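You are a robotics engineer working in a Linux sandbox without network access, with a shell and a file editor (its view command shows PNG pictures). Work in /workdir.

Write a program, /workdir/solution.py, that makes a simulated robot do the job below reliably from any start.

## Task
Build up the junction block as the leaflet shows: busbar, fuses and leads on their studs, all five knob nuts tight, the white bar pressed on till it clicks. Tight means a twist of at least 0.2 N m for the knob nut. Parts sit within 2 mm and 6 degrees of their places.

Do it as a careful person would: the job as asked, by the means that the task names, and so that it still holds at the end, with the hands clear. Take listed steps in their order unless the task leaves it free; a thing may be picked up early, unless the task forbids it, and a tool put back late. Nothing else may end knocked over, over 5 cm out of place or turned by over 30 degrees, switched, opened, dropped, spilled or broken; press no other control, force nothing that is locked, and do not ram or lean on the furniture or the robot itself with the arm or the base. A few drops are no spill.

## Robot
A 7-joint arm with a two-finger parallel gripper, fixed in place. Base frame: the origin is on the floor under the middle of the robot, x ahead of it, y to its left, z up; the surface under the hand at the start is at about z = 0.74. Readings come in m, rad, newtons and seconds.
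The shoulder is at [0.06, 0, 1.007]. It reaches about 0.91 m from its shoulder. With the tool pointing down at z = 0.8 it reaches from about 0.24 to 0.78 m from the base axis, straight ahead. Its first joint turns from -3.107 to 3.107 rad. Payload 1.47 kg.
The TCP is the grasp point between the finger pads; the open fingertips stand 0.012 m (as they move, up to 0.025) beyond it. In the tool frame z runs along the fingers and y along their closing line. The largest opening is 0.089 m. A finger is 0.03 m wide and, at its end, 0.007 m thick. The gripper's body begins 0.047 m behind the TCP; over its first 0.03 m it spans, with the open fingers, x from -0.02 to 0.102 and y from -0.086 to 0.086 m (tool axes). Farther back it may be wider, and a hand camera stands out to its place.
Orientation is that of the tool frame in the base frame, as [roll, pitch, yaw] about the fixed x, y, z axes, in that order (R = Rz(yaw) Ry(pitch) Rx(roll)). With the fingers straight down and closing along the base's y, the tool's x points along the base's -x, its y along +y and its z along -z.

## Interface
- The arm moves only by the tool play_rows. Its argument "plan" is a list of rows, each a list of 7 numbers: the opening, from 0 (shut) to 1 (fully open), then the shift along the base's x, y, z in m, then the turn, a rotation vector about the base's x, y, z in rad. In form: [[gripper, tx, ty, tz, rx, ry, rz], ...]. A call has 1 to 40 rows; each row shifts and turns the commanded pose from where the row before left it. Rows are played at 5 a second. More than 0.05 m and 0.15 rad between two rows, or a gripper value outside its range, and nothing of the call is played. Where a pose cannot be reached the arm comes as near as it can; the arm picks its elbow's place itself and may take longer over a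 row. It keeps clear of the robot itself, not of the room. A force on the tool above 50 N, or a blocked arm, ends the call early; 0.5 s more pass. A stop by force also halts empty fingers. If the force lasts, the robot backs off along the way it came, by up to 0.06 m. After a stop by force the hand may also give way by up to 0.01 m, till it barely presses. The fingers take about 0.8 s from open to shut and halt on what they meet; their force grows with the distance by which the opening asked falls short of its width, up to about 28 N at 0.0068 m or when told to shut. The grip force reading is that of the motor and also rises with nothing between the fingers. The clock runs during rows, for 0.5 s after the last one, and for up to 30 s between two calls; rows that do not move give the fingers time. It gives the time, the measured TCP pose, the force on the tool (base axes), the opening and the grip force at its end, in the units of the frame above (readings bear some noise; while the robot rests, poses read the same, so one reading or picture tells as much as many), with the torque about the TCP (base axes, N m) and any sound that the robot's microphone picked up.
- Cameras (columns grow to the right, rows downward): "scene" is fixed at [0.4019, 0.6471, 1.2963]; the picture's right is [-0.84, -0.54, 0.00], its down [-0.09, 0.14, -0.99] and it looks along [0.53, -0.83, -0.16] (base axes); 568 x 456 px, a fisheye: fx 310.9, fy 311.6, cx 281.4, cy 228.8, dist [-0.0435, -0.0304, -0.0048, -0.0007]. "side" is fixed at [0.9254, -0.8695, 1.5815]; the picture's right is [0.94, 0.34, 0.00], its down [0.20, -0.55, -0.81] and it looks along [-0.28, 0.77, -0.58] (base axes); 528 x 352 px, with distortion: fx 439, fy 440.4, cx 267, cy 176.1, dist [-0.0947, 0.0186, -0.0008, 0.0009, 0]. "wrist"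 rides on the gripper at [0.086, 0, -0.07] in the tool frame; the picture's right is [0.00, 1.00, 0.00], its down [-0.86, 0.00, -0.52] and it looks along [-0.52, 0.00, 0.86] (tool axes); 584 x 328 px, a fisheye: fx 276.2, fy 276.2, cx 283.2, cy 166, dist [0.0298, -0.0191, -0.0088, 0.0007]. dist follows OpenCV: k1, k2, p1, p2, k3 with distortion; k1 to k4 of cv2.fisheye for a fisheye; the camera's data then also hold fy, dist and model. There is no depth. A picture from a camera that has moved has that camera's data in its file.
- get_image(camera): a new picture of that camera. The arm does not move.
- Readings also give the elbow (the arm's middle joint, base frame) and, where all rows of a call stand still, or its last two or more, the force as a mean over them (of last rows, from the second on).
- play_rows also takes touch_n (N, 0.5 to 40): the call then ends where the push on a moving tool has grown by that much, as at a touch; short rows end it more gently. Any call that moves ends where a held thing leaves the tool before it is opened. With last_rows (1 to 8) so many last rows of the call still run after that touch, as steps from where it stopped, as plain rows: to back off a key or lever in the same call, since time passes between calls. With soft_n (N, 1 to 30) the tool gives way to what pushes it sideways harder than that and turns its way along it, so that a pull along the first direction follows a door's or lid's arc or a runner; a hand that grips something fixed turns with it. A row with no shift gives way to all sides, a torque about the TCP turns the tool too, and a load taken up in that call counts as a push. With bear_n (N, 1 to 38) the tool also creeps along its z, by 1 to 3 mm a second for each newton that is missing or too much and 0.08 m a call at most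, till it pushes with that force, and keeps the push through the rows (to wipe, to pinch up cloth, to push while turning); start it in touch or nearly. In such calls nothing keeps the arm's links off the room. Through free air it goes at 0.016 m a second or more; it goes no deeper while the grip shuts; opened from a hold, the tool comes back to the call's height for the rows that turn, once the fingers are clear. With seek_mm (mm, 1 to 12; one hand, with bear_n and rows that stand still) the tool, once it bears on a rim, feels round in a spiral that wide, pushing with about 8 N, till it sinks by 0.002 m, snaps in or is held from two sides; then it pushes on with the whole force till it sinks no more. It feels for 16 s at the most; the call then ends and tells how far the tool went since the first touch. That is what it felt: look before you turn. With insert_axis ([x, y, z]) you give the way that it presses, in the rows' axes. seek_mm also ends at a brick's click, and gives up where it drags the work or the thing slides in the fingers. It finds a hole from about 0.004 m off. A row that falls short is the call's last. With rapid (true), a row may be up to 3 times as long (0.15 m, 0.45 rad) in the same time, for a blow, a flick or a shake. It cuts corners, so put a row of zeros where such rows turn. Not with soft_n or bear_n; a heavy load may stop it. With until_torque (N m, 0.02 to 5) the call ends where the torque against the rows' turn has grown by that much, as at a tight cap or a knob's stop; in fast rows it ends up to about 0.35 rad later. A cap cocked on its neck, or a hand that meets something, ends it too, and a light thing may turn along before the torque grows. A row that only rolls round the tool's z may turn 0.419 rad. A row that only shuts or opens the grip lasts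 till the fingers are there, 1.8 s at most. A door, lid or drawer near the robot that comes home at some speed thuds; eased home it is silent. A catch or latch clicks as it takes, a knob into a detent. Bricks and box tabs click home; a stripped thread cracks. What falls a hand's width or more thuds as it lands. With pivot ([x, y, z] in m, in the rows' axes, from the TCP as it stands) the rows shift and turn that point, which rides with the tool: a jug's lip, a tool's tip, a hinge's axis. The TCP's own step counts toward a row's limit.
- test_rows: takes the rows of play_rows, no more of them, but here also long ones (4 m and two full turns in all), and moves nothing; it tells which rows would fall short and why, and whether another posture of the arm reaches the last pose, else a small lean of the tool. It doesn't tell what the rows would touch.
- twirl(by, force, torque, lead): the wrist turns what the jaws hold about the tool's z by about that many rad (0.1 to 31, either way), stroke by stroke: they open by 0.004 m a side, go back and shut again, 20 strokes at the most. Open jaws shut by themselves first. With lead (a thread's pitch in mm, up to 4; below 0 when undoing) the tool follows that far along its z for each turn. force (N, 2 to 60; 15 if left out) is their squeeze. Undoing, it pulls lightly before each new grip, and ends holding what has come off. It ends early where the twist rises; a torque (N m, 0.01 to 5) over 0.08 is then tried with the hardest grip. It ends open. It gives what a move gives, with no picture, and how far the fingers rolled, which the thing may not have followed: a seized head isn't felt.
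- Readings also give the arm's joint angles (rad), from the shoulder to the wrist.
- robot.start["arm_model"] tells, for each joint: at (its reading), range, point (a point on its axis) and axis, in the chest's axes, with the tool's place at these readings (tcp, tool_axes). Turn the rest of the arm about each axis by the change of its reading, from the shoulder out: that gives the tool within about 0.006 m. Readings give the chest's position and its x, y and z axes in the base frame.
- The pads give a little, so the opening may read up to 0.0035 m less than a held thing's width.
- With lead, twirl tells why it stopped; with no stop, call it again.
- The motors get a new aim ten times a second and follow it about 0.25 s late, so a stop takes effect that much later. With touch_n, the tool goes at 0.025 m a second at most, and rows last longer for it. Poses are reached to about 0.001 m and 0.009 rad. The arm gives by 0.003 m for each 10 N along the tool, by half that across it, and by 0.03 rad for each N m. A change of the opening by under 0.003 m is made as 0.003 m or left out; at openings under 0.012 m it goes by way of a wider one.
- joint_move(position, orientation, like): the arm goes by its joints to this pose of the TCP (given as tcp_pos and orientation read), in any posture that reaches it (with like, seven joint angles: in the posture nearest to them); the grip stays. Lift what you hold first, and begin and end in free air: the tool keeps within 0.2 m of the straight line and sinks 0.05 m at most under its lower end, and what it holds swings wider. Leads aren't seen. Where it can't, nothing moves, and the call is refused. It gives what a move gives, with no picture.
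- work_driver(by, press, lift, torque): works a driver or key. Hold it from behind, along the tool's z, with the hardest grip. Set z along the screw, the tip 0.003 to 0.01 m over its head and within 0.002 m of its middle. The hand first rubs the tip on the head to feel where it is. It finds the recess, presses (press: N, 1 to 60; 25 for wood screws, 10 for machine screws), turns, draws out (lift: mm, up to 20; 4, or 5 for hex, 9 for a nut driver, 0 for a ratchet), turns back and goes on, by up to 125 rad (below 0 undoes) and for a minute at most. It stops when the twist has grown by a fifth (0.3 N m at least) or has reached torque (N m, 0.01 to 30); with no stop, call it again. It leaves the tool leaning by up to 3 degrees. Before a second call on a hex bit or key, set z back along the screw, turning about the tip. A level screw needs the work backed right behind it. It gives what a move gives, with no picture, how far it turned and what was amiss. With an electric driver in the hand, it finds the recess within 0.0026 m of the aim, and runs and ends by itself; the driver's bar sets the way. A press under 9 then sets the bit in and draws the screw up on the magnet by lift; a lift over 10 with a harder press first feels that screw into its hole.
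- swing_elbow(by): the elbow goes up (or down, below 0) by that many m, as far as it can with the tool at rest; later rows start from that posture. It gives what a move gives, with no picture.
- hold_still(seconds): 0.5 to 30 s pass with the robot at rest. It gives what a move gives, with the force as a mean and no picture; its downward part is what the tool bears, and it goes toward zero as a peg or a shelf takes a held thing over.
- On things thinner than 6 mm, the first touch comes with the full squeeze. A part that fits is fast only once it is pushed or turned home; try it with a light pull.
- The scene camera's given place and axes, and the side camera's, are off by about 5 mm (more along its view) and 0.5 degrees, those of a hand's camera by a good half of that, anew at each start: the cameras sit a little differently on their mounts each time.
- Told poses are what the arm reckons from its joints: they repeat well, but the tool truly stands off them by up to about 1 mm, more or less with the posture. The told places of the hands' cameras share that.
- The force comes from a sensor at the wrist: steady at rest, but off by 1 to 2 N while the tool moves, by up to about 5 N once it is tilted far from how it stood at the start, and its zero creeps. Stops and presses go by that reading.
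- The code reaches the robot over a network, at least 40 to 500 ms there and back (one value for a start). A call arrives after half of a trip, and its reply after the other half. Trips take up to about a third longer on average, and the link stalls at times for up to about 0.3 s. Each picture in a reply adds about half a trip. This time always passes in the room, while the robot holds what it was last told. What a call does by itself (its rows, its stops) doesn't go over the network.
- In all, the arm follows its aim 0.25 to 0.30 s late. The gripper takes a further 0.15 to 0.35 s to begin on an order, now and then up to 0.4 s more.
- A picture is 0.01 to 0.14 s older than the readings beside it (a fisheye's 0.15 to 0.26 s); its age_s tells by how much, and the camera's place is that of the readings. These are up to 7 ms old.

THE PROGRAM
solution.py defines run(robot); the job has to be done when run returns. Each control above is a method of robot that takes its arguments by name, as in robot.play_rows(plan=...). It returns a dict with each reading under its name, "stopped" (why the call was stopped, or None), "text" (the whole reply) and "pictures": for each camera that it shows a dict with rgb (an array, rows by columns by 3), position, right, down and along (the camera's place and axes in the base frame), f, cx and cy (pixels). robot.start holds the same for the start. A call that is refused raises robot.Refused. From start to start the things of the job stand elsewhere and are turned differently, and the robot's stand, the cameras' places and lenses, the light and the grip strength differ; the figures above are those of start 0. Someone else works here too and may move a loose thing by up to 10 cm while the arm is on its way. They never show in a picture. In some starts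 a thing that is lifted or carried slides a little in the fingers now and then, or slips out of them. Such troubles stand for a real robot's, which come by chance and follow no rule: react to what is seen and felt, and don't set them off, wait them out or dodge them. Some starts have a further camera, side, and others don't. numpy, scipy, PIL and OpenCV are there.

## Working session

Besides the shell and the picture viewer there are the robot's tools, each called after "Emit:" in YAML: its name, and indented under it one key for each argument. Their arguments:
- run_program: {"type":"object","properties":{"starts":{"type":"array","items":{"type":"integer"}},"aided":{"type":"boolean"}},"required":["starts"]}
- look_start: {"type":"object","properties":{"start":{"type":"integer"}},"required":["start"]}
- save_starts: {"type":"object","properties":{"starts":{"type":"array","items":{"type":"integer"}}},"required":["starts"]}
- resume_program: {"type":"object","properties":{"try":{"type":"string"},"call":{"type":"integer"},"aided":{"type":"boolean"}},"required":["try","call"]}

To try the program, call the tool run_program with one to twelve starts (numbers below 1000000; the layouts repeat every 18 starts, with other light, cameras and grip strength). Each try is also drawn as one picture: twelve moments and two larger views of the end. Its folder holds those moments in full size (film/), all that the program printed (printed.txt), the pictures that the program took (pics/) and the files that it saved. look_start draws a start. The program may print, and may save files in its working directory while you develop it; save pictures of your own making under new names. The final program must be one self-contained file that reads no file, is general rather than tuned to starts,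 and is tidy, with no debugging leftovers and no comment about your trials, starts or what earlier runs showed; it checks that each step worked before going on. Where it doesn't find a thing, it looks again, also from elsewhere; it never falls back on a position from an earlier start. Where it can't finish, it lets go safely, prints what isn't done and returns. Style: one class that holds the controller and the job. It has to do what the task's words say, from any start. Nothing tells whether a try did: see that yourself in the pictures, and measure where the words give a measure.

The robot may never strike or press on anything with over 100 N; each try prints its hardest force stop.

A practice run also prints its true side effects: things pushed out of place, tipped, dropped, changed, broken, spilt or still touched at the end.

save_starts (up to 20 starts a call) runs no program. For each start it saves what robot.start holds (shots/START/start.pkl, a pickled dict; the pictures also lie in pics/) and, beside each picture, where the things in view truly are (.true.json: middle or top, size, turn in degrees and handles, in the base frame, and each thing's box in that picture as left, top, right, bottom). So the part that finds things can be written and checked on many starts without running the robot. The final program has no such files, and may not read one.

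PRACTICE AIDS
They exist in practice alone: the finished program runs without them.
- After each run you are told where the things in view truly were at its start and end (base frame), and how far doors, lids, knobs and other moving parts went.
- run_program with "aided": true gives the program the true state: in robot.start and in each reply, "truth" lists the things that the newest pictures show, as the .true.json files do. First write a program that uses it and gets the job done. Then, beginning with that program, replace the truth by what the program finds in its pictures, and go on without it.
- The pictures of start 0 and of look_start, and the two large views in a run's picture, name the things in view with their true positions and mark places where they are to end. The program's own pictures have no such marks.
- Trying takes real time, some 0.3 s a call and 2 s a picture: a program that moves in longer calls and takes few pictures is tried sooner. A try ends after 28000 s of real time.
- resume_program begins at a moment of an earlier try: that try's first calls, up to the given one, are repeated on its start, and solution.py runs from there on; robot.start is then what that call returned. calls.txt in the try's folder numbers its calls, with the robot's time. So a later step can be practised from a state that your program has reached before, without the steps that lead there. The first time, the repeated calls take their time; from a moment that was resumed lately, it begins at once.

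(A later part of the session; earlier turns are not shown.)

```bash
cd /workdir; sed -n 1,520p src/c_job.py
```

```text
# ------------------------------------------------------------------------------------------ job

SHOULDER = np.array([60.0, 0.0, 1007.0])
ARM_REACH = 645.0       # from the shoulder to the wrist, with the elbow not quite straight
WRIST = (247.0, 76.0)   # how far the wrist lies behind the TCP, and off the tool's axis
ROLL_LIMIT = 2.7        # of the camera, either way from pointing away from the shoulder
PITCH_LIMITS = (-0.52, 1.08)
LEAN_LIMIT = 0.95       # sideways, with the fingertips on the table
THREAD = 1.25           # the studs' pitch
CABLE = 6.3             # the leads' radius
STROKE = 4.9            # one turn of the wrist on a nut

# The leaflet's steps in their order: each part and its place in the block's frame.
STEPS = [('busbar', shift(0, 0, 40) @ turn(z=pi / 2)),
         ('blue fuse', shift(-25.5, -55, 40)), ('yellow fuse', shift(-25.5, 55, 40)),
         ('blue lead', shift(-51, -55, 44.7)), ('yellow lead', shift(-51, 55, 44.7)),
         ('red lead', shift(0, 0, 43.5)),
         ('nut', shift(0, 55, 44.3)), ('nut', shift(0, 0, 46)), ('nut', shift(0, -55, 44.3)),
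         ('nut', shift(-51, 55, 47.2)), ('nut', shift(-51, -55, 47.2)),
         ('bar', shift(-136, 0, 59) @ turn(z=pi / 2))]
BUILT_UP = model([box((-70, 20), (-75, 75), (30, 82), 'any'),      # the room that the parts will take
                  box((-195, -70), (-70, 70), (0, 66), 'any')], 6.0)

# Holds on the parts: the width in the jaws, the point that is gripped and how far the fingertips
# pass it. The second group is for parts that lie on their side or back.
HOLDS = {name: Record(width=width, point=point, depth=depth) for name, width, point, depth in [
    ('busbar', 20, (0, 0, 1.5), 4), ('fuse', 19, (0, 0, 6.8), 1.8), ('lead', 13, (-44, 0, 6.3), 4.8),
    ('nut', 26.6, (0, 0, 20.5), 4.5), ('bar', 16, (0, 0, 7), 4),
    ('nut neck', 16, (0, 0, 4), 3.5), ('fuse tabs', 68, (0, 0, 3.5), 3),
    ('fuse side', 13.6, (0, 0, 6.8), 1.8), ('bar side', 14, (0, 0, 7), -3),
    ('bar back', 16, (0, 0, 7), -3)]}

# For each kind of part:
#   others: further places along the part to grip it by
#   turns: the number of its turns onto itself about the vertical
#   lists: the rolls about its length at which it can lie
#   hover: how far over its place it hangs clear of the studs
#   rest: how far over its place it may come to rest once it is on them
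KINDS = {
    'busbar': Record(others=(-25, 25), turns=2, lists=(0,), hover=21, rest=5.5),
    'fuse': Record(others=(-8, 8), turns=2, lists=(0, pi / 2, -pi / 2, pi), hover=20, rest=5.5),
    'lead': Record(others=(12, -25, -55, -83, -134), turns=1, lists=np.arange(-2, 4) * pi / 3, hover=22, rest=4.5),
    'nut': Record(turns=24, hover=16, rest=12),
    'bar': Record(others=(-65, -35, 35, 65), turns=2, lists=(0, pi / 2), hover=18, rest=8),
}
PITCHES = (0, 0.3, -0.3, 0.55, 0.8, 1.0)
NUDGES = [(0, 0), (0, 0), (0.9, 0), (-0.9, 0), (0, 0.9), (0, -0.9)]

LYING = (3, 3, 1e-3, 1e-4, 1e-4, 0.05)      # how far a pose may be off, for fit_edges
LOOSE = (3, 3, 3, 0.1, 0.1, 0.1)
MOUNT = (3, 3, 3, 0.005, 0.005, 0.005)
SETTLED = (0.5, 0.5, 1e-3, 1e-4, 1e-4, 0.002)
GRIPPED = (0.6, 0.2, 0.02, 0.003, 0.003, 0.003)
FIRM = (0.1, 0.2, 0.02, 0.003, 0.003, 0.003)


def telling_materials(name):
    return {'block': ['slate'], 'board': ['white'], 'busbar': ['copper'], 'bar': ['white'],
            'nut': ['black', 'brass']}.get(name, name.split()[:1])


def lowest(thing):
    return carried(thing.pose, thing.shape.corners)[:, 2].min()


def middle(thing):
    return carried(thing.pose, thing.shape.middle)


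def is_on_stud(part, place):
    return (part.name == 'nut' and norm((part.pose - place)[:2, 3]) < 4 and tilt(part.pose) < 0.25
            and part.pose[2, 3] < place[2, 3] + 12)


def resting(shape, attitude, x, y, z):
    """The pose of the shape in that attitude, with its middle over (x, y), standing at height z."""
    centre = carried(attitude, shape.middle)
    return shift(x - centre[0], y - centre[1], z - carried(attitude, shape.corners)[:, 2].min()) @ attitude


def half_turn(shape, axis):
    return about(shape.middle, turn(*pi * np.array(axis)))


def rolled(shape, roll):
    """The attitude of the shape, rolled so about its length, with both of its ends on the ground."""
    x, _, z = carried(turn(x=roll), shape.corners).T
    rise = z[x < shape.middle[0]].min() - z[x > shape.middle[0]].min()
    return turn(y=-rise / np.ptp(x)) @ turn(x=roll)


def ways_to_grip(part):
    """Lists of ways to take the part as it lies. Those of the first list bring it on, to its place or
    toward upright. The others, ever more awkward, serve to move it to where one of those can be had."""
    def ways(hold, headings, pitches=PITCHES, asides=(0,), alongs=(0,), skews=(0,)):
        return [Record(hold=HOLDS[hold], heading=heading, pitch=pitch, aside=aside, along=along, skew=skew)
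                for heading, pitch, aside, along, skew in product(headings, pitches, asides, alongs, skews)]

    name, pose = part.name.split()[-1], part.pose
    if name != 'nut':
        roll, headings = list_angle(pose), bearing(pose[:, 0]) + np.array([0, pi])
        hold = name + ('', ' side', ' back')[min(int(abs(roll)), 2)]
        hold = hold if hold in HOLDS else name
        alongs = [along for along in part.kind.others if HOLDS[hold].point[0] + along > part.shape.low[0]]
        rest = ways(hold, headings, alongs=(0, *alongs), skews=(0, -0.3, 0.3, -0.6, 0.6, -0.9, 0.9))
        if abs(roll) < 1 or name == 'bar':
            best = ways(hold, headings[:part.kind.turns], (0,))
        elif name == 'lead':
            best = []
        else:
            best = ways('fuse tabs', headings[:1 + (abs(roll) > 2)] - np.sign(roll) * pi / 2, (-0.25,), (-6,))
    else:
        all_round = bearing(pose[:, 2]) + np.arange(24) * pi / 12
        headings = all_round if np.sin(tilt(pose)) < 0.15 else all_round[::12]
        if tilt(pose) < 0.7:
            best, rest = ways('nut', headings, (0,)), ways('nut', all_round, asides=(0, -7, 7))
        elif tilt(pose) > 2.3:
            best = ways('nut neck', headings, PITCH_LIMITS[:1], (-4, -9))
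            rest = ways('nut neck', all_round, asides=(-4, -9))
        else:
            best = ways('nut', headings[:1], [max(PITCH_LIMITS[1] - 0.05 - tilt(pose), PITCH_LIMITS[0])])
            rest = ways('nut', headings, skews=(0, -0.4, 0.4))
    return [best] + [[way for way in rest if (abs(way.pitch) > 0.6) + 2 * np.ceil(abs(way.skew) / 0.7) == rank]
                     for rank in range(6)]


def arm_state(tool):
    """The tool's azimuth, radius and height round the shoulder, its roll and its lean."""
    offset = tool[:3, 3] - SHOULDER
    local = turn(z=-bearing(offset)) @ tool
    axis = np.cross([0, 0, -1], local[:3, 2])
    lean = axis / (norm(axis) + 1e-12) * (pi - tilt(tool))
    roll = bearing((turn(*-lean) @ local)[:3, 0])
    return np.array([bearing(offset), norm(offset[:2]), tool[2, 3], roll, *lean[:2]])


def arm_pose(azimuth, radius, z, roll, lean_x, lean_y):
    return (shift(*SHOULDER[:2]) @ turn(z=azimuth) @ shift(radius, 0, z) @ turn(lean_x, lean_y)
            @ hand(roll))


def wrist(tool):
    side = carried(inv(tool), SHOULDER)[:2]
    return carried(tool, [*side / norm(side) * WRIST[1], -WRIST[0]])


def in_reach(tool):
    return 230 < norm(wrist(tool) - SHOULDER) < ARM_REACH - 2 and abs(arm_state(tool)[3]) < ROLL_LIMIT


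def overreach(tool):
    """The level shift by which the wrist lies beyond the arm's reach."""
    x, y, z = wrist(tool) - SHOULDER
    return max(1 - np.sqrt(max(ARM_REACH ** 2 - z ** 2, 0)) / np.hypot(x, y), 0) * np.array([x, y, 0])


def drawn_in(tool):
    return shift(*-overreach(tool)) @ tool


def leaned_in(tool, pivot, headway):
    """The pose, leaned about the pivot as far as it takes for it to be reached with room to rise."""
    lean = np.cross(overreach(shift(z=headway) @ tool), [0, 0, 1]) / (wrist(tool) - pivot)[2]
    return about(pivot, turn(*lean)) @ tool


def straight(start, end, step, angle=0.14):
    """Poses from start to end, at most step and angle apart."""
    move, rotation = end[:3, 3] - start[:3, 3], rotation_vector(end @ inv(start))
    count = max(1, int(np.ceil(max(norm(move) / step, norm(rotation) / angle))))
    return [shift(*part * move) @ about(start[:3, 3], turn(*part * rotation)) @ start
            for part in np.arange(1, count + 1) / count]


def box_distance(points, low, high):
    outside = np.maximum(np.maximum(low - points, points - high), 0)
    return np.sqrt(np.einsum('ij,ij->i', outside, outside).min(initial=1e4))


class JunctionBlockJob:
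    """Moves the arm, keeps track of the things on the table and does the leaflet's steps.

    A step that meets a setback raises RuntimeError; the part is then looked for and taken anew.
    """

    def __init__(self, robot):
        self.robot = robot
        self.heard = ''                 # the sounds since the last part was picked up
        self.note(robot.start)
        self.aim = self.tool            # the commanded pose
        self.opening = FULL_OPENING     # the commanded opening
        self.balance = np.ones(3, np.float32)
        self.mount = np.eye(4)          # from the camera's told place to its true one
        self.camera_on_tool = inv(self.tool) @ self.view_of(robot.start).camera
        self.table_z = 740.0
        self.table = self.block = None
        self.things = []                # all that stands on the table
        self.held = None                # the part in the jaws; its grip is its pose in the tool
        self.to_do = list(STEPS)

    # ------------------------------------------------------------------------------------ moving

    def note(self, reply):
        roll, pitch, yaw = reply['orientation']
        self.tool = (shift(*1000 * np.array(reply['tcp_pos'])) @ turn(z=yaw) @ turn(y=pitch)
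                     @ turn(x=roll))
        self.width = 1000 * reply['grip_width']
        self.heard += reply.get('text', '').partition('heard:')[2].partition('\n')[0]
        self.reply = reply

    def play(self, poses, still=0, **options):
        """Moves the tool through the poses and tells whether it got to the last."""
        poses = [self.aim, *poses]
        poses += poses[-1:] * still
        for first in range(0, len(poses) - 1, 40):
            batch = poses[first:first + 41]
            self.note(self.robot.play_rows(plan=self.rows(batch), **options))
            if self.reply['stopped'] or 'out of reach' in self.reply['text']:
                self.aim = self.tool
                return False
            self.aim = batch[-1]
        return True

    def rows(self, poses):
        return [[float(value) for value in (self.opening / FULL_OPENING, *(b - a)[:3, 3] / 1000,
                                            *rotation_vector(b @ inv(a)))]
                for a, b in zip(poses, poses[1:])]

    def glide(self, goal, way=None):
        """Moves through free air, straight or along the way, and makes sure that it arrives."""
        for tolerance in (2, 2, 3, 4):
            if not self.play(way or straight(self.aim, goal, 15), still=2):
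                raise RuntimeError(f'a move ended early ({self.reply["stopped"] or "out of reach"})')
            # An error comes partly from friction in the joints, which the next move clears, and
            # partly from contacts, which leave the commanded pose uncertain.
            error = inv(self.aim) @ self.tool
            move, rotation = error[:3, 3], rotation_vector(error)
            arrived = max(norm(move), 100 * norm(rotation)) < tolerance
            share = 0.3 if arrived else 0.55
            self.aim, way = self.aim @ shift(*share * move) @ turn(*share * rotation), None
            if arrived:
                return
        raise RuntimeError('the arm does not follow')

    def rise(self, height):
        self.glide(drawn_in(shift(z=height) @ self.aim))

    def bear(self, force, rows):
        """Pushes down with that force for a while and eases off."""
        for push in (force, 1):
            self.play([], still=rows, bear_n=push)
        self.aim = shift(z=self.tool[2, 3] - self.aim[2, 3]) @ self.aim

    def lower(self, goal, beyond, touch):
        """Goes down to the goal and so far beyond, or till it touches; tells how far over the goal
        it stopped."""
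        near, end = (shift(z=min(z, self.aim[2, 3] - goal[2, 3])) @ goal for z in (10 - beyond, -beyond))
        if not self.play(straight(self.aim, near, 5) + straight(near, end, 2), touch_n=touch):
            self.aim = shift(z=self.tool[2, 3] - goal[2, 3]) @ goal
        return self.aim[2, 3] - goal[2, 3]

    def set_opening(self, opening):
        self.opening = min(opening, FULL_OPENING)
        self.play([], still=2)

    def cloud(self, without=None):
        """Points on the skin of all that the hand has to keep clear of."""
        points = np.vstack([np.zeros((0, 3))] + [carried(thing.pose, thing.shape.skin)
                                                 for thing in self.known(without, self.held)])
        return points[points[:, 2] > self.table_z + 1]

    def clearance(self, tool, opening, cloud, load=None):
        """How near the hand in that pose, with the part in it, comes to the points."""
        points = carried(inv(tool), cloud)
        gap = norm(cloud - wrist(tool), axis=1).min(initial=200) - 55
        if load:
            gap = min(gap, box_distance(carried(inv(load.grip), points), load.shape.low, load.shape.high))
        points[:, 1] = abs(points[:, 1])
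        points = points[(points[:, 1] < 130) & (abs(points[:, 0] - 40) < 120)]
        return min(gap, *(box_distance(points, *corners)
                          for corners in (*finger_boxes(opening), *body_boxes(opening))))

    def headroom(self, tool, opening):
        """How far the hand's body and the wrist stay over the table."""
        corners = [corner for low, high in body_boxes(opening) for corner in product(
            (low[0], high[0]), (-high[1], high[1]), (low[2], high[2]))]
        return min(carried(tool, corners)[:, 2].min(), wrist(tool)[2] - 55) - self.table_z

    def routes(self, goal):
        """Ways to the goal, up, round the shoulder and down, that keep clear of everything."""
        start, end, cloud = arm_state(self.aim), arm_state(goal), self.cloud()
        if start[3] * self.reply['joint angles'][6] > 1:
            start[3] -= np.sign(start[3]) * 2 * pi
        # Empty fingers come to their new opening on the way.
        openings = [self.width] if self.held else np.linspace(self.opening, self.width, 3)

        def leg(a, b, fineness=1):
            d = b - a
            count = int(np.ceil(fineness * max(norm([d[0] * max(a[1], b[1]), d[1], d[2]]) / 40,
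                                               (abs(d[0] + d[3]) + norm(d[4:]) * (1 + abs(d[0]))) / 0.14)))
            return [drawn_in(arm_pose(*a + d * (i + 1) / count)) for i in range(count)]

        def is_free(tool):
            loads = [Record(pose=tool @ self.held.grip, shape=self.held.shape)] if self.held else []
            return (self.headroom(tool, max(openings)) > 30
                    and carried(tool, (0, 0, TIP))[2] > self.table_z + 42
                    and all(lowest(load) > self.table_z + 38 for load in loads)
                    and all(self.clearance(tool, opening, cloud, self.held) > 7
                            for opening in {round(opening) for opening in openings}))

        for radius, rise in product((900, 520, 420), (0, 15, 30, 50, 80, 120, 170, 230)):
            floor = min(start[2], end[2]) + rise
            stops = [[state[0], r, max(state[2], floor), *state[3:]] for state, r in (
                (start, start[1]), (start, min(start[1], radius)),
                (end, min(end[1], radius)), (end, end[1]))]
            stops = np.array([start, *stops, end])
            if is_free(drawn_in(arm_pose(*stops[1]))) and all(
                    is_free(tool) for a, b in zip(stops[1:4], stops[2:5]) for tool in leg(a, b, 2)) and all(
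                    self.clearance(tool, openings[0], cloud) > 1 for tool in leg(stops[4], end, 4)):
                yield [tool for a, b in zip(stops, stops[1:]) for tool in leg(a, b)] or [goal]

    def travel(self, goal, then=None):
        """Goes to the goal if there is a way to it, and on from it to then; tells if there was."""
        for way in islice(self.routes(goal), 3):
            trial = [self.aim, *way[::-1][::len(way) // 36 + 1][::-1], goal if then is None else then]
            if 'would fall short' not in self.robot.test_rows(plan=self.rows(trial)):
                self.glide(goal, way)
                return True
        return False

    def unwind(self):
        """Brings the empty arm back to its usual posture if its joints have wound up."""
        joints, azimuth = self.reply['joint angles'], arm_state(self.aim)[0]
        if abs(joints[2]) > 1.4 or abs(joints[4]) > 1.6:
            goal = arm_pose(azimuth, 440, self.table_z + 330, 0, 0, 0)
            if not self.travel(goal):
                self.play(straight(self.aim, shift(z=150) @ self.aim, 30))
            self.note(self.robot.joint_move(position=(goal[:3, 3] / 1000).tolist(),
                                            orientation=[pi, 0.0, float(azimuth)],
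                                            like=[float(azimuth), 0.0, 0.0, 1.9, 0.0, 1.4, 0.0]))
            trace('unwind', joints, self.reply['joint angles'], self)
            self.aim = self.tool

    # ----------------------------------------------------------------------------------- looking

    def view_of(self, reply):
        return make_view(reply['pictures']['wrist'], self.tool, self.width, self.balance, self.mount)

    def look(self):
        return self.view_of(self.robot.get_image(camera='wrist'))

    def known(self, *without):
        return [thing for thing in self.things if all(thing is not other for other in without)]

    def scenery(self, *without):
        return [self.table, *self.known(*without)]

    def look_around(self):
        """Pictures of the whole table, from high up."""
        self.opening, views = FULL_OPENING, []
        stops = list(zip(np.radians(np.arange(-72, 73, 24)), [0.9, 0.6] * 4))
        for azimuth, lean in stops if arm_state(self.aim)[0] < 0 else stops[::-1]:
            self.unwind()
            if self.travel(arm_pose(azimuth, 440, self.table_z + 330, 0, 0, -lean)):
                views.append(self.look())
        return views

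    def look_at(self, target, count, distance, without=None):
        """Pictures of a point from so many sides."""
        self.opening, views, cloud = FULL_OPENING, [], self.cloud()
        choices = []
        for roll, pitch, farther in product(np.arange(-2.4, 2.5, 0.4), (0, 0.3, 0.6, 0.9), (1, 1.25, 1.6)):
            tool = hand(bearing(target - SHOULDER) + roll, pitch)
            camera = tool @ self.camera_on_tool
            tool = shift(*target - carried(camera, (0, 0, distance * farther))) @ tool
            eye = carried(tool, self.camera_on_tool[:3, 3])
            if in_reach(tool) and self.clearance(tool, FULL_OPENING, cloud) > 20:
                covered = hidden(target + np.c_[ring(10, 6), np.zeros(6)], eye, self.known(without))
                choices.append(Record(tool=tool, ray=camera[:3, 2], roll=roll,
                                      cost=pitch + 2 * (farther - 1) + 4 * covered.mean()))
        rays = []
        while choices and len(views) < count:
            roll = arm_state(self.aim)[3]
            choices.sort(key=lambda choice: choice.cost + 0.15 * abs(choice.roll - roll) + sum(
                5 * max(0.75 - norm(choice.ray - ray), 0) for ray in rays))
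            choice = choices.pop(0)
            if self.travel(choice.tool):
                views.append(self.look())
                rays.append(choice.ray)
        return views

    def look_over_block(self):
        return self.look_at(carried(self.block.pose, (-50, 0, 40)), 4, 210, self.block)

    def add(self, name, shape, pose):
        self.things.append(Record(name=name, shape=shape, pose=pose, kind=KINDS.get(name.split()[-1]),
                                  grip=None, misses=[], setbacks=0, done=False))
        return self.things[-1]

    def supports(self, name, spot, without):
        """The heights at which a part may lie at the spot: on the table or on what stands there."""
        heights = {0, 18} if name == 'busbar' else {0}
        for thing in self.known(without):
            for solid in thing.shape.solids:
                corners = np.float32(carried(thing.pose, solid.corners))
                outline = cv2.convexHull(corners[:, :2].copy())
                if solid.material and cv2.pointPolygonTest(outline, tuple(spot[:2].tolist()), True) > -18:
                    heights.add(round(corners[:, 2].max() - self.table_z))
        return [self.table_z + height for height in heights if height < 62]

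    def search(self, name, shape, views, area, gain, width, without=None):
        """The best place for the shape among the unexplained patches of its material, or None."""
        known, results = self.scenery(without), []
        attitudes = [turn(z=yaw) for yaw in np.linspace(0, 2 * pi, 72, endpoint=False)]
        if name == 'nut':
            attitudes = [np.eye(4), turn(x=pi)]
        mask = sum(gain[material].clip(0) for material in telling_materials(name)) > 0.35
        for outline in blobs(area, mask, width)[:10]:
            centre, sides, _ = cv2.minAreaRect(outline)
            if max(sides) > 0.4 * shape.radius and norm(centre - SHOULDER[:2]) < 930:
                heights = self.supports(name, np.array(centre), without)
                poses = [resting(shape, attitude, *centre, z) for attitude in attitudes for z in heights]
                step = max(1.5, shape.radius / 40)
                results += match(shape, poses, 25 + 0.3 * shape.radius, step, views, known)[:1]
        results = [result for result in results if result.news > 0.3 and result.right > 0.55]
        if not results:
            return None
        best = max(results, key=lambda result: result.news + result.right)
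        return fit_edges(shape, best.pose, views, known[1:], LYING, searches=(3, 2, 1.5)).pose

    def read_table(self, views):
        """Finds the table, the block and all that is in the way."""
        area = grid((300, 0, self.table_z), 950, 4)
        mats = blobs(area, mosaic(views, area, [])[1]['mat'] > 0.5, 20)
        if not mats:
            raise RuntimeError('the table was not found')
        (x, y), (length, depth), angle = cv2.minAreaRect(mats[0])
        top = box((4 - length / 2, length / 2 - 4), (4 - depth / 2, depth / 2 - 4), (-1, 0), 'mat')
        self.table = Record(shape=model([top], 200),
                            pose=shift(x, y, self.table_z) @ turn(z=np.radians(angle)))
        self.things = []
        gain = mosaic(views, area, self.scenery())[0]
        pose = self.search('block', SHAPES['block'], views, area, gain, 100)
        if pose is None:
            raise RuntimeError('the block was not found')
        self.block = self.add('block', SHAPES['block'], pose)
        for outline in blobs(area, gain['white'] > 0.4, 20)[:1]:
            leaflet, centre = leaflet_model('white'), outline.mean(0)
            poses = [resting(leaflet, turn(z=bearing(centre) + yaw), *centre, self.table_z)
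                     for yaw in np.arange(-1.4, 1.4, 0.07)]
            pose = match(leaflet, poses, 200, 8, views, self.scenery())[0].pose
            pose = fit_edges(leaflet, pose, views, self.things, (10, 10, *LYING[2:]),
                             searches=(8, 5, 3, 2)).pose
            self.add('leaflet', leaflet_model('any'), pose)
        gain = mosaic(views, area, self.scenery())[0]
        pose = self.search('board', SHAPES['board'], views, area, gain, 30)
        if pose is not None:
            self.add('board', SHAPES['board'], pose)
        gain = mosaic(views, area, self.scenery())[0]
        for outline in blobs(area, gain['any'] * (gain['mat'] == 0) > 0.6, 44):
            corners = cv2.boxPoints(cv2.minAreaRect(outline))
            corners += 12 * (corners - corners.mean(0)) / norm(corners - corners.mean(0), axis=1)[:, None]
            solid = prism(*[np.c_[corners, np.full(4, z)] for z in (0, 110)], 'any')
            self.add('clutter', model([solid], 10), shift(z=self.table_z))

    def find_parts(self, views):
        """Adds the parts that are not yet known: first the plain ones, then fainter and higher ones."""
        names = [name for name, _ in STEPS] + ['green fuse']
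        for height, width in ((10, 12), (10, 7), (30, 7)):
            missing = Counter(names) - Counter(thing.name for thing in self.things)
            if missing:
                area = grid((300, 0, self.table_z + height), 950, 3)
                gain = mosaic(views, area, self.scenery())[0]
            for name in sorted(missing.elements(), key=lambda name: (-SHAPES[name].radius, name)):
                pose = self.search(name, SHAPES[name], views, area, gain, width if name == 'nut' else 7)
                if pose is not None:
                    self.add(name, SHAPES[name], pose)

    def calibrate(self, overview):
        """Measures the block from all sides, and with it how the camera sits on its mount."""
        block = self.block
        views = overview + self.look_over_block()

        def adjust(freedom, searches):
            fit = fit_edges(block.shape, block.pose, views, self.known(block), freedom,
                            mount_freedom=MOUNT, searches=searches)
            if fit.support < 0.3:
                raise RuntimeError('the block could not be measured')
            block.pose, self.mount = fit.pose, self.mount @ fit.mount
            for view in views:
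                view.camera = view.camera @ fit.mount

        adjust((5, 5, 3, *LYING[3:]), np.repeat((14, 10, 7, 5, 3, 2), 3))
        self.opening = 0
        deck = block.pose @ shift(-45, 0, DECK + TIP) @ hand(0)
        if not self.travel(shift(z=35) @ deck) or self.lower(deck, 8, 3) < -7:
            raise RuntimeError('the height of the block could not be felt')
        self.bear(3, 4)
        self.table_z = self.tool[2, 3] - TIP - DECK
        self.rise(45)
        for thing in self.scenery():
            thing.pose[2, 3] = self.table_z
        adjust(LYING, np.repeat((6, 4, 3, 2, 1.5), 2))

    def take_stock(self):
        """Finds everything on the table."""
        views = self.look_around()
        self.balance = colour_balance(views)
        for view in views:
            view.image *= self.balance
        self.read_table(views)
        self.calibrate(views)
        for thing in self.things:
            if thing.name in ('board', 'leaflet'):
                thing.pose = fit_edges(thing.shape, thing.pose, views, self.known(thing), LYING).pose
        self.find_parts(views)

    def identify(self, part, views):
        """Works out how the part lies near its known place; tells whether it is there."""
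        shape, known = part.shape, self.scenery(part)
```

```bash
cd /workdir; sed -n 521,1034p src/c_job.py
```

```text
        heights = self.supports(part.name, middle(part), part)
        step = max(0.8, shape.radius / 70)

        def guess(attitudes, near, span):
            poses = [resting(shape, attitude, *carried(near, shape.middle)[:2], z)
                     for attitude in attitudes for z in heights]
            best_by_height = {}
            for found in match(shape, poses, span, step, views, known):
                best_by_height.setdefault(round(lowest(Record(shape=shape, pose=found.pose))), found)
            return [found for found in best_by_height.values() if found.score > 0][:5]

        def spun(attitude, count):
            return [turn(z=yaw) @ attitude for yaw in np.arange(count) * 2 * pi / count]

        def is_propped(pose):
            heights = carried(pose, shape.corners)[:, 2] - self.table_z
            return heights.min() > -2.5 and (part.name == 'nut' or heights.max() > shape.high[2] + 5)

        may_lean = norm((self.cloud(part) - middle(part))[:, :2], axis=1).min() < shape.radius
        if part.name == 'nut':
            leans = [(lean, LYING) for lean in (0, pi, 1.23, pi / 2)]
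            leans += [(lean, LOOSE) for lean in (0.35, 0.9, 1.4, 1.9, pi - 0.35) if may_lean]
            trials = [(found, freedom) for lean, freedom in leans
                      for found in guess(spun(turn(y=lean), 16 if lean % pi else 1), part.pose, 16)]
        else:
            headings = spun(turn(z=bearing(part.pose[:, 0])), 64)[:64 // part.kind.turns]
            slopes = [((0,), LYING)] + [((-0.4, -0.2, 0, 0.2, 0.4), LOOSE)] * int(may_lean)
            span = 16 + 0.6 * shape.radius
            trials = [(found, freedom) for rough in guess(headings, part.pose, span)[:1]
                      for roll, (pitches, freedom) in product(part.kind.lists, slopes)
                      for found in guess([turn(z=yaw) @ rough.pose @ turn(y=pitch) @ rolled(shape, roll)
                                          for yaw in (-0.04, 0, 0.04) for pitch in pitches],
                                         rough.pose, span)]
        untouched = part.name != 'nut' and not part.setbacks    # then it most likely lies flat
        fits, doubt = [], 0.25 if untouched else 0.08
        for found, freedom in trials:
            fit = fit_edges(shape, found.pose, views, known[1:], freedom)
            apart = abs(fit.pose - found.pose)[2] @ [shape.radius, shape.radius, 0, 1]
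            if freedom is LYING or is_propped(fit.pose) and (apart > 3.5 or abs(found.pose[2, 0]) > 0.1):
                fit.fill = match(shape, [fit.pose], step, step, views, known)[0]
                fit.merit = (fit.support + fit.fill.right - doubt * (freedom is LOOSE)
                             + fit.fill.score / max(found.score for found, _ in trials)
                             - 0.15 * (untouched and tilt(fit.pose) > 1))
                fits.append(fit)
        best = max(fits, key=lambda fit: fit.merit, default=None)
        trace('identify', part.name, best, fits, self)
        if best is None or best.fill.right < 0.7 or best.fill.news < 0.15 or best.support < 0.25:
            return False
        # The bar's top and bottom look alike, so it is taken to lie nearest to its known attitude.
        twins = [best.pose @ half_turn(shape, axis) for axis in np.eye(3) if part.name == 'bar']
        part.pose = min([best.pose, *twins], key=lambda pose: norm((pose - part.pose)[:3, :3]))
        return True

    def locate(self, part):
        """Measures the part from close by. If it is gone, looks for it farther and farther off."""
        for scope in ('near', 'wide', 'all', None):
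            views = self.look_at(middle(part), 3, 150 + 0.4 * part.shape.radius, part)
            if self.identify(part, views):
                return
            area = grid((*middle(part)[:2], self.table_z + 10), 220, 2)
            if scope == 'wide':
                views = self.look_at(middle(part), 3, 320, part)
            elif scope == 'all':
                views, area = self.look_around(), grid((300, 0, self.table_z + 10), 950, 3)
            if scope:
                gain = mosaic(views, area, self.scenery(part))[0]
                pose = self.search(part.name, part.shape, views, area, gain, 7, part)
                part.pose = part.pose if pose is None else pose
        self.things = self.known(part)
        raise RuntimeError('it was not found')

    def fit_grip(self, view, freedom, move=np.eye(4)):
        """Fits the held part to the view, from its known grip, moved between the pads."""
        part, pads = self.held, self.tool @ shift(z=TIP - 5)
        return fit_edges(part.shape, pads @ move @ inv(pads) @ self.tool @ part.grip, [view], [],
                         freedom, pads)

    def check_grip(self, view):
        """Measures anew how the held part sits in the jaws, in case it has slid."""
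        part = self.held
        firm = self.fit_grip(view, FIRM)
        pitches = (0,) if part.name == 'nut' else (-0.08, 0, 0.08)
        freedom = (*FIRM[:2], 3, FIRM[3], 0.06 if any(pitches) else FIRM[4], FIRM[5])
        loose = max((self.fit_grip(view, freedom, shift(z=z) @ turn(y=pitch))
                     for z, pitch in product((0, 3, 6), pitches)), key=lambda fit: fit.support)
        trace('inspect', part, firm, loose, 0, self)
        if loose.support > firm.support + 0.04:
            part.grip = inv(self.tool) @ loose.pose

    # ---------------------------------------------------------------------------------- gripping

    def grasp(self, part, way, cloud):
        """The hand's pose and opening for taking the part in that way, or None if it cannot be had."""
        hold, tip = way.hold, tip_length(way.hold.width)
        point = carried(part.pose, np.add(hold.point, (way.along, 0, 0)))
        square = (shift(*point) @ hand(way.heading, way.pitch)
                  @ shift(12 * max(np.sin(way.pitch), 0) - way.aside, 0, hold.depth - tip))
        floor = lowest(part) + 1.3
        if part.name == 'busbar':
            floor -= 4 if floor > self.table_z + 16 and way.along == 0 else 0.8
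        square = shift(z=max(floor - carried(square, [(-15, 0, tip), (15, 0, tip)])[:, 2].min(), 0)) @ square
        tool = about(point, turn(z=way.skew)) @ square
        if not in_reach(tool) or any(norm((tool - miss) * [30, 30, 30, 1]) < 15 for miss in part.misses):
            return None
        # The jaws square a leaning nut up as they close.
        askew = np.cross(square[:3, 1], part.pose[:3, 2]) * (square[:, 1] @ part.pose[:, 2])
        squared = about(point, turn(*askew)) @ part.pose if part.name == 'nut' else part.pose
        load, skin = Record(shape=part.shape, grip=inv(square) @ squared), carried(part.pose, part.shape.skin)
        snug = next((opening for opening in np.arange(hold.width + 6, FULL_OPENING, 3)
                     if self.clearance(tool, opening, skin) > 2.5), None)
        for opening in (min(snug + 6, FULL_OPENING), snug) if snug else ():
            room = min(self.clearance(shift(z=z) @ tool, opening, cloud, load if way.skew else None)
                       for z in ((0, 11, 23, 35) if way.pitch else (0,)))
            if room > 1.2 and self.headroom(tool, opening) > 8:
                cost = (max(6 - room, 0) + 3 * (opening == snug) + 3 * abs(way.pitch) + 10 * abs(way.skew)
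                        + abs(way.along) / 30 + 0.3 * abs(arm_state(tool)[3] - 0.7 * arm_state(self.aim)[3]))
                return Record(tool=tool, grip=load.grip, opening=opening, width=hold.width, cost=cost)
        return None

    def grasps(self, part, pose=None, lists=None):
        """The grasps on the part that are in reach and clear, the best first. Given a pose, those from
        the first lists of ways that will be had there while the block is built up."""
        cloud = self.cloud(part)
        if pose is not None:
            part = Record(**{**vars(part), 'pose': pose})
            cloud = np.vstack([cloud, carried(self.block.pose, BUILT_UP.skin)])
        cloud = cloud[norm(cloud[:, :2] - middle(part)[:2], axis=1) < 420]
        for ways in ways_to_grip(part)[:lists]:
            yield from sorted(filter(None, (self.grasp(part, way, cloud) for way in ways)),
                              key=lambda grasp: grasp.cost)

    def take_hold(self, part):
        """Grips the part where it was measured."""
        for grasp in self.grasps(part):
            self.opening = grasp.opening
            if self.travel(shift(z=35) @ grasp.tool, grasp.tool):
                break
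        else:
            self.drag_out(part)
            raise RuntimeError('it could not be gripped where it lay')
        view, known = self.look(), self.scenery(part)
        fit = fit_edges(part.shape, part.pose, [view], known[1:], (1, 1, *LYING[2:5], 0.02))
        fill = match(part.shape, [fit.pose], 1, 1, [view], known)
        trace('hover', part, fit, fill, grasp, self)
        if not fill or fill[0].right < 0.55 or fit.support < 0.2:
            raise RuntimeError('it is no longer where it was')
        tool, part.pose = fit.pose @ inv(part.pose) @ grasp.tool, fit.pose
        self.play(straight(self.aim, drawn_in(shift(z=30) @ tool), 10))
        short = self.lower(tool, 0, 4)
        part.misses.append(tool)
        if short > 2.5:
            raise RuntimeError('a finger met something on the way down')
        if short > 0:
            self.play([shift(z=0.7) @ self.aim])
        self.set_opening(0)
        trace('gripped', part, short, self)
        if abs(self.width - grasp.width) > 2.5:
            raise RuntimeError('the jaws did not close on it')
        if part.name == 'bar' and abs(self.width - grasp.width) > 1:     # it lies on its other face
            roll = pi / 2 if self.width < grasp.width else -list_angle(part.pose)
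            grasp.grip = grasp.grip @ about(part.shape.middle, turn(x=roll))
        off = carried(inv(tool), self.tool[:3, 3])
        part.grip, part.misses = shift(-off[0], 0, -off[2]) @ grasp.grip, []
        self.held, self.heard = part, ''
        fit = self.fit_grip(self.look(), GRIPPED)
        trace('reference', part, fit, self)
        part.grip = inv(self.tool) @ fit.pose

    def release(self):
        """Opens the jaws and draws them off."""
        if self.held:
            self.held.pose, self.held = self.tool @ self.held.grip, None
        outward, leaning = -self.aim[:3, 2], abs(self.aim[2, 1]) > 0.2
        if leaning:     # the lower finger would roll the part back if it rose under it
            outward = outward * (1, 1, 0) / norm(outward[:2])
        self.set_opening(self.width + (5 if leaning else 8))
        back = shift(*15 * outward) @ self.aim
        goal = drawn_in(shift(z=42 - 15 * outward[2]) @ back)
        self.glide(goal, straight(self.aim, back, 5) + straight(back, goal, 15))

    def resting_pitch(self, part):
        """The pitch of the hand at which the held part would stay as it is set down."""
        if part.name == 'nut' or abs(part.grip[1, 0]) > 0.7:
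            upright = np.arctan2(part.grip[0, 2], -part.grip[2, 2])
            pitches = wrapped(upright + np.array([0, -pi / 2, pi / 2, pi]))
        else:
            pitches = wrapped(np.arctan2(part.grip[2, 0], part.grip[0, 0]) + np.array([0, pi]))
        beyond = abs(pitches.clip(*PITCH_LIMITS) - pitches)
        return pitches.clip(*PITCH_LIMITS)[np.argmin(np.maximum(beyond, 0.3))]

    def is_shut_in(self, part):
        """Whether the part can be had now, but hardly once the block is built up."""
        return (norm(middle(part) - middle(self.block)) < 200 + part.shape.radius
                and not any(self.grasps(part, part.pose, 2)) and any(self.grasps(part)))

    def free_patches(self, part, pitch):
        """Places on the table with room for the held part and the fingers, each with a heading for
        the hand, the handiest first."""
        attitude, skin = hand(0, pitch), part.shape.skin
        tips = list(product((-15, 15), (-self.width / 2 - 12, self.width / 2 + 12), [TIP]))
        outline = carried(attitude, np.vstack([carried(part.grip, skin[::len(skin) // 30]), tips]))
        outline = (outline - carried(attitude @ part.grip, part.shape.middle)) @ (1, 1j, 0)
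        azimuth, radius, roll = (axis.ravel() for axis in np.meshgrid(
            np.arange(-1.6, 1.6, 0.04), np.arange(380, 730, 20), np.arange(-2.5, 2.6, 0.25)))
        spots = SHOULDER[0] + radius * np.exp(1j * azimuth)
        points = spots[:, None] + np.exp(1j * (azimuth + roll))[:, None] * outline
        points = np.stack([points.real, points.imag, 0 * points.real], -1)
        local = carried(inv(self.table.pose), points)[..., :2]
        room = (self.table.shape.high[:2] - abs(local)).min((1, 2)) - 15
        gaps = cKDTree(self.cloud()[:, :2]).query(points[room > 8, :, :2], distance_upper_bound=80)[0]
        room[room > 8] = np.minimum(room[room > 8], gaps.min(1))
        strain = abs(abs(roll) - 1.5) if abs(pitch) > 0.4 else abs(roll - arm_state(self.aim)[3] / 2)
        cost = (abs(spots - self.aim[:2, 3] @ (1, 1j)) + 10 * (60 - room).clip(0) + 60 * strain
                + 2 * (radius - 620).clip(0))
        return [(spots[i].real, spots[i].imag, azimuth[i] + roll[i])
                for i in np.argsort(cost) if room[i] > 8]

    def set_down_poses(self, part):
        """The hand's poses that set the held part down where it can be taken up well."""
        pitch, cloud = self.resting_pitch(part), self.cloud()
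        listing, plans = list_angle(hand(0, pitch) @ part.grip), [(0, 1), (0, 2), (0, 0)]
        if part.name == 'bar' and abs(listing) > 1 and abs(pitch) < 0.1:
            plans.insert(0, (-np.sign(listing) * LEAN_LIMIT, 1))
        for (lean, lists), (x, y, heading) in product(plans, self.free_patches(part, pitch)[:700]):
            attitude = hand(heading, pitch) @ part.grip @ turn(x=lean)
            pose = resting(part.shape, attitude, x, y, self.table_z)
            tool = pose @ inv(part.grip)
            if (in_reach(tool) and self.headroom(tool, self.width) > (-8 if lean else 8)
                    and self.clearance(tool, self.width + 10, cloud) > 6
                    and (not lists or any(self.grasps(part, pose, lists)))):
                yield tool

    def put_down(self):
        """Sets the held part down on a free patch of the table."""
        part = self.held
        for tool in islice(self.set_down_poses(part), 40):
            if not self.travel(shift(z=40) @ tool, tool):
                continue
            short = self.lower(tool, 6, 3)
            trace('down', part, short, self)
            if short < 10:
                return self.release()
            self.rise(35)
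        raise RuntimeError('there is no room to set it down')

    def wipe(self, part, point, move, attitudes, follows=1.0):
        """Sets the shut fingertips on the part and draws them along, so that it follows by that
        share of the move; tells whether there was room for it."""
        cloud, skin = self.cloud(part), carried(part.pose, part.shape.skin)
        gaps = cKDTree(cloud[cloud[:, 2] > lowest(part) + 2]).query(
            skin + np.linspace(0, follows, 6)[:, None, None] * move, distance_upper_bound=6)[0].min(1)
        if gaps.min() < min(gaps[0] - 0.5, 5):
            return False
        for attitude in attitudes:
            tool = shift(*point) @ attitude @ shift(15 * np.sign(attitude[2, 0].round(2)), 0, -TIP)
            if all(in_reach(pose) and self.clearance(pose, 0, cloud) > 2 for pose in (tool, shift(*move) @ tool)):
                self.opening = 0
                if self.travel(shift(z=30) @ tool, tool):
                    short = self.lower(tool, 5, 2)
                    trace('wipe', short, self)
                    if abs(short) > 4:
                        raise RuntimeError('it was not felt where it was seen')
                    self.play(straight(self.aim, shift(*move) @ self.aim, 1.5), still=2, bear_n=6)
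                    trace('wiped', (self.tool - tool)[:3, 3], self)
                    self.aim, part.pose = self.tool, shift(*follows * move) @ part.pose
                    self.rise(35)
                    return True
        return False

    def roll_upright(self, part):
        """Rolls a lead that lies on its side or back onto its ring's face; tells whether it did."""
        listing, heading = list_angle(part.pose), bearing(part.pose[:, 0]) + pi / 2
        if not part.name.endswith('lead') or abs(listing) < 0.6 or lowest(part) > self.table_z + 3:
            return False
        move = 2.3 * CABLE * listing * np.array([np.cos(heading), np.sin(heading), 0])
        point = carried(part.pose, (part.shape.low[0], 0, CABLE)) + (0, 0, CABLE) - move / 4
        return self.wipe(part, point, move, [hand(heading), hand(heading + pi)], 0.5)

    def drag_out(self, part):
        """Drags the part toward where it can be gripped, if there is such a place near by."""
        skin = carried(part.pose, part.shape.skin)
        top = skin[skin[:, 2] > skin[:, 2].max() - 1]
        points = {norm(top - spot, axis=1).argmin() for spot in (top.mean(0), *skin[::len(skin) // 6])}
        points = sorted(top[list(points)], key=lambda point: norm(point - top.mean(0)))
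        attitudes = [hand(bearing(middle(part) - SHOULDER) + roll, pitch)
                     for pitch in PITCHES for roll in np.arange(-2.4, 2.5, 0.3)]
        for length, (x, y) in product((25, 50, 90), ring(1, 12)):
            move = length * np.array([x, y, 0])
            if any(self.grasps(part, shift(*move) @ part.pose, 3)) and any(
                    self.wipe(part, point, move, attitudes) for point in points):
                return

    # -------------------------------------------------------------------------------- assembling

    def seat_poses(self, part, place):
        """The hand's poses that bring the held part to its place, the best first."""
        cloud, turns = self.cloud(), part.kind.turns
        if part.name == 'nut' and (abs(carried(part.grip, HOLDS['nut'].point)[0]) > 1.5
                                   or part.grip[2, 2] > -np.cos(0.05)):
            return []
        wanted = 2.5 if part.name == 'nut' else 0
        tools = [place @ turn(z=2 * pi * k / turns) @ inv(part.grip) for k in range(turns)]
        tools = [leaned_in(tool, place[:3, 3], part.kind.hover + 12) for tool in tools
                 if tilt(tool) > pi - 0.2 and norm(overreach(tool)) < 8]
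        tools = [tool for tool in tools if in_reach(tool)]
        tools.sort(key=lambda tool: abs(arm_state(tool)[3] - wanted))
        return [tool for tool in tools[:3]
                if self.clearance(shift(z=3.5) @ tool, self.width + 6, cloud) > 0.5]

    def thread_on(self, part, place):
        """Lowers the held part onto its studs or pins; tells whether its grip allowed that."""
        hover, rest = part.kind.hover, part.kind.rest
        if not any(self.travel(shift(z=hover) @ tool, tool) for tool in self.seat_poses(part, place)):
            return False
        for nudge in NUDGES if part.name == 'nut' else NUDGES[:2]:
            view = self.look()
            self.check_grip(view)
            part.pose = self.tool @ part.grip
            block = fit_edges(self.block.shape, self.block.pose, [view], self.known(self.block), SETTLED,
                              searches=(2, 1.5))
            target = block.pose @ inv(self.block.pose) @ place @ shift(*nudge)
            tool = min(self.seat_poses(part, target), key=lambda tool: norm(tool - self.aim), default=None)
            if tool is None or norm(rotation_vector(tool @ inv(self.aim))) > 0.5:
                return False
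            self.play(straight(self.aim, shift(z=hover - 2) @ tool, 10))
            short = self.lower(tool, 2, 3)
            trace('thread', part, short, block, target, self)
            if short > rest and part.name != 'nut':
                self.play([], still=6, bear_n=3, seek_mm=3)
                self.aim, short = self.tool, self.tool[2, 3] - tool[2, 3]
                trace('thread', part, short, block, target, self)
            if short < rest and (part.name != 'nut' or self.start_thread()):
                part.pose = self.aim @ part.grip
                return True
            self.glide(shift(z=hover) @ tool)
        return False

    def stroke(self, start, angle):
        """The poses that turn a nut down its thread by the angle."""
        return [start @ turn(z=part * angle) @ shift(z=part * angle / (2 * pi) * THREAD)
                for part in np.arange(1, 13) / 12]

    def start_thread(self):
        """Turns the nut onto its stud and tries with a light pull whether the thread has taken."""
        start = self.aim
        free = self.play(self.stroke(start, STROKE), bear_n=4, until_torque=0.15)
        self.bear(1, 2)
        turned = self.aim
        fast = not self.play(straight(turned, shift(z=4) @ turned, 1), touch_n=3)
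        trace('start', free, fast, (self.tool - start)[2, 3], (turned - start)[2, 3], self)
        if fast and self.reply['stopped'] and 'left the tool' in self.reply['stopped']:
            raise RuntimeError('it slipped out of the jaws')
        self.aim = shift(z=self.tool[2, 3] - turned[2, 3]) @ turned
        if fast and free:
            return True
        angle = (arm_state(start)[3] - arm_state(turned)[3]) % (2 * pi)
        self.play(self.stroke(self.aim, -angle))
        return False

    def run_down(self, nut, place):
        """Runs the started nut down its stud in long strokes."""
        left = nut.pose[2, 3] - place[2, 3]
        end = self.aim @ shift(*carried(nut.grip, HOLDS['nut'].point)[:2])
        self.held = None
        while left > 1.6:
            self.set_opening(self.width + 8)
            self.glide(end)
            self.play([end @ turn(z=-part * STROKE) for part in np.arange(1, 13) / 12])
            self.set_opening(0)
            if abs(self.width - HOLDS['nut'].width) > 2.5:
                raise RuntimeError('it came off its stud')
            turned = self.play(self.stroke(self.aim, STROKE), until_torque=0.15)
            trace('stroke', left, turned, place, self)
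            if not turned:
                break
            end, left = self.aim, left - STROKE / (2 * pi) * THREAD

    def tighten(self, place):
        """Turns the nut between the jaws till it is tight."""
        self.held = None
        for _ in range(5):
            self.note(self.robot.twirl(by=12, force=15, lead=THREAD, torque=0.3))
            self.aim, self.opening = self.tool, self.width
            trace('twirl', place, self)
            if 'torque asked for' in self.reply['text']:
                return self.rise(40)
        raise RuntimeError('it did not come tight')

    def press_home(self, bar, place):
        """Lets go of the bar on its pins and presses it down with shut fingers till it clicks."""
        self.release()
        self.set_opening(0)
        for along, force in ((0, 31), (0, 38), (-55, 34), (55, 34)):
            point = place @ shift(along, 0, bar.shape.high[2] + TIP)
            tool = min((point @ hand(heading) for heading in (0, pi)), key=lambda tool: norm(tool - self.aim))
            self.glide(shift(z=15) @ tool)
            self.lower(tool, 4, 4)
            self.bear(force, 9)
            trace('press', force, self.heard, tool, self)
            if 'snap' in self.heard or 'click' in self.heard:
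                self.rise(20)
                return self.set_opening(40)
        bar.pose = place @ half_turn(bar.shape, (1, 0, 0))
        raise RuntimeError('it did not click, so it is taken to lie upside down')

    def is_seated(self, part, place):
        """Looks whether the part sits in its place."""
        view, known = self.look(), self.scenery(part)
        fit = fit_edges(part.shape, place, [view], known[1:], LYING)
        fill = match(part.shape, [fit.pose], 1, 1, [view], known)
        error = inv(place) @ fit.pose
        trace('seated', part, fit, fill, error, self)
        return (bool(fill) and fill[0].right > 0.65 and fit.support > 0.2 and norm(error[:3, 3]) < 3
                and (part.name == 'nut' or abs(bearing(error[:, 0])) < 0.05))

    def next_part(self, name, place):
        """The loose part to take next for the step: a nut left on its stud, a part that would get
        shut in, or else the nearest of that name. None if there is none."""
        loose = [thing for thing in self.things
                 if not thing.done and thing.name in (later for later, _ in self.to_do)]
        parts = ([part for part in loose if is_on_stud(part, place)]
                 or [part for part in loose if part.setbacks < 3 and self.is_shut_in(part)]
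                 or [part for part in loose if part.name == name])
        return min(parts, default=None, key=lambda part: norm(middle(part) - self.block.pose[:3, 3])
                   + 300 * (tilt(part.pose) > 2) + 1000 * (part.setbacks // 3))

    def attempt(self, part, name, place):
        """Works on the part for the step of that name; tells whether the step is then done."""
        self.locate(part)
        if self.roll_upright(part):
            return False
        self.take_hold(part)
        if not is_on_stud(part, place):
            self.rise(35)
            if part.name != name or not self.thread_on(part, place):
                self.put_down()
                return False
            if name == 'nut':
                self.run_down(part, place)
        if name == 'nut':
            self.tighten(place)
        elif name == 'bar':
            self.press_home(part, place)
        else:
            self.release()
        if not self.is_seated(part, place):
            raise RuntimeError('it does not sit in its place')
        part.pose, part.done = place, True
        return True

    def install(self, name, seat):
        """Puts one part in its place."""
        place, part, setback, searches = self.block.pose @ seat, None, None, 0
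        for _ in range(20):
            try:
                if setback:
                    self.let_go()
                    setback = None
                self.unwind()
                part = self.next_part(name, place)
                if part:
                    if self.attempt(part, name, place):
                        return
                elif searches < 4:
                    searches += 1
                    self.find_parts(self.look_around() if searches % 2 else self.look_over_block())
                else:
                    setback = 'it was not found'
                    break
            except (RuntimeError, self.robot.Refused) as error:
                setback = error
                if part:
                    part.setbacks += 1
                print(f'{name}: {error}')
        raise RuntimeError(f'{name}: {setback or "it could not be brought onto its place"}')

    def let_go(self):
        """Frees the hand after a setback."""
        part = self.held
        if part and self.width < 1.2:
            x, y, _ = carried(self.tool @ part.grip, part.shape.middle)
            part.pose, self.held = resting(part.shape, self.tool @ part.grip, x, y, self.table_z), None
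        if self.held:
            self.rise(20)
            self.put_down()
        elif self.tool[2, 3] < self.table_z + 160:
            self.release()

    def withdraw(self):
        """Leaves the hand empty and clear of the work."""
        if self.held or self.opening == 0:
            try:
                self.let_go()
            except (RuntimeError, self.robot.Refused):
                if self.held:
                    self.lower(self.aim, self.aim[2, 3] - self.table_z, 3)
                self.set_opening(self.width + 8)
        self.play(straight(self.aim, shift(z=60) @ self.aim, 30))

    def run(self):
        try:
            self.take_stock()
            while self.to_do:
                self.install(*self.to_do[0])
                self.to_do.pop(0)
        except (RuntimeError, self.robot.Refused) as error:
            print(f'Stopped: {error}. Not done:', ', '.join(name for name, _ in self.to_do))
        else:
            print('The junction block is built up.')
        self.withdraw()


def run(robot):
    JunctionBlockJob(robot).run()
```

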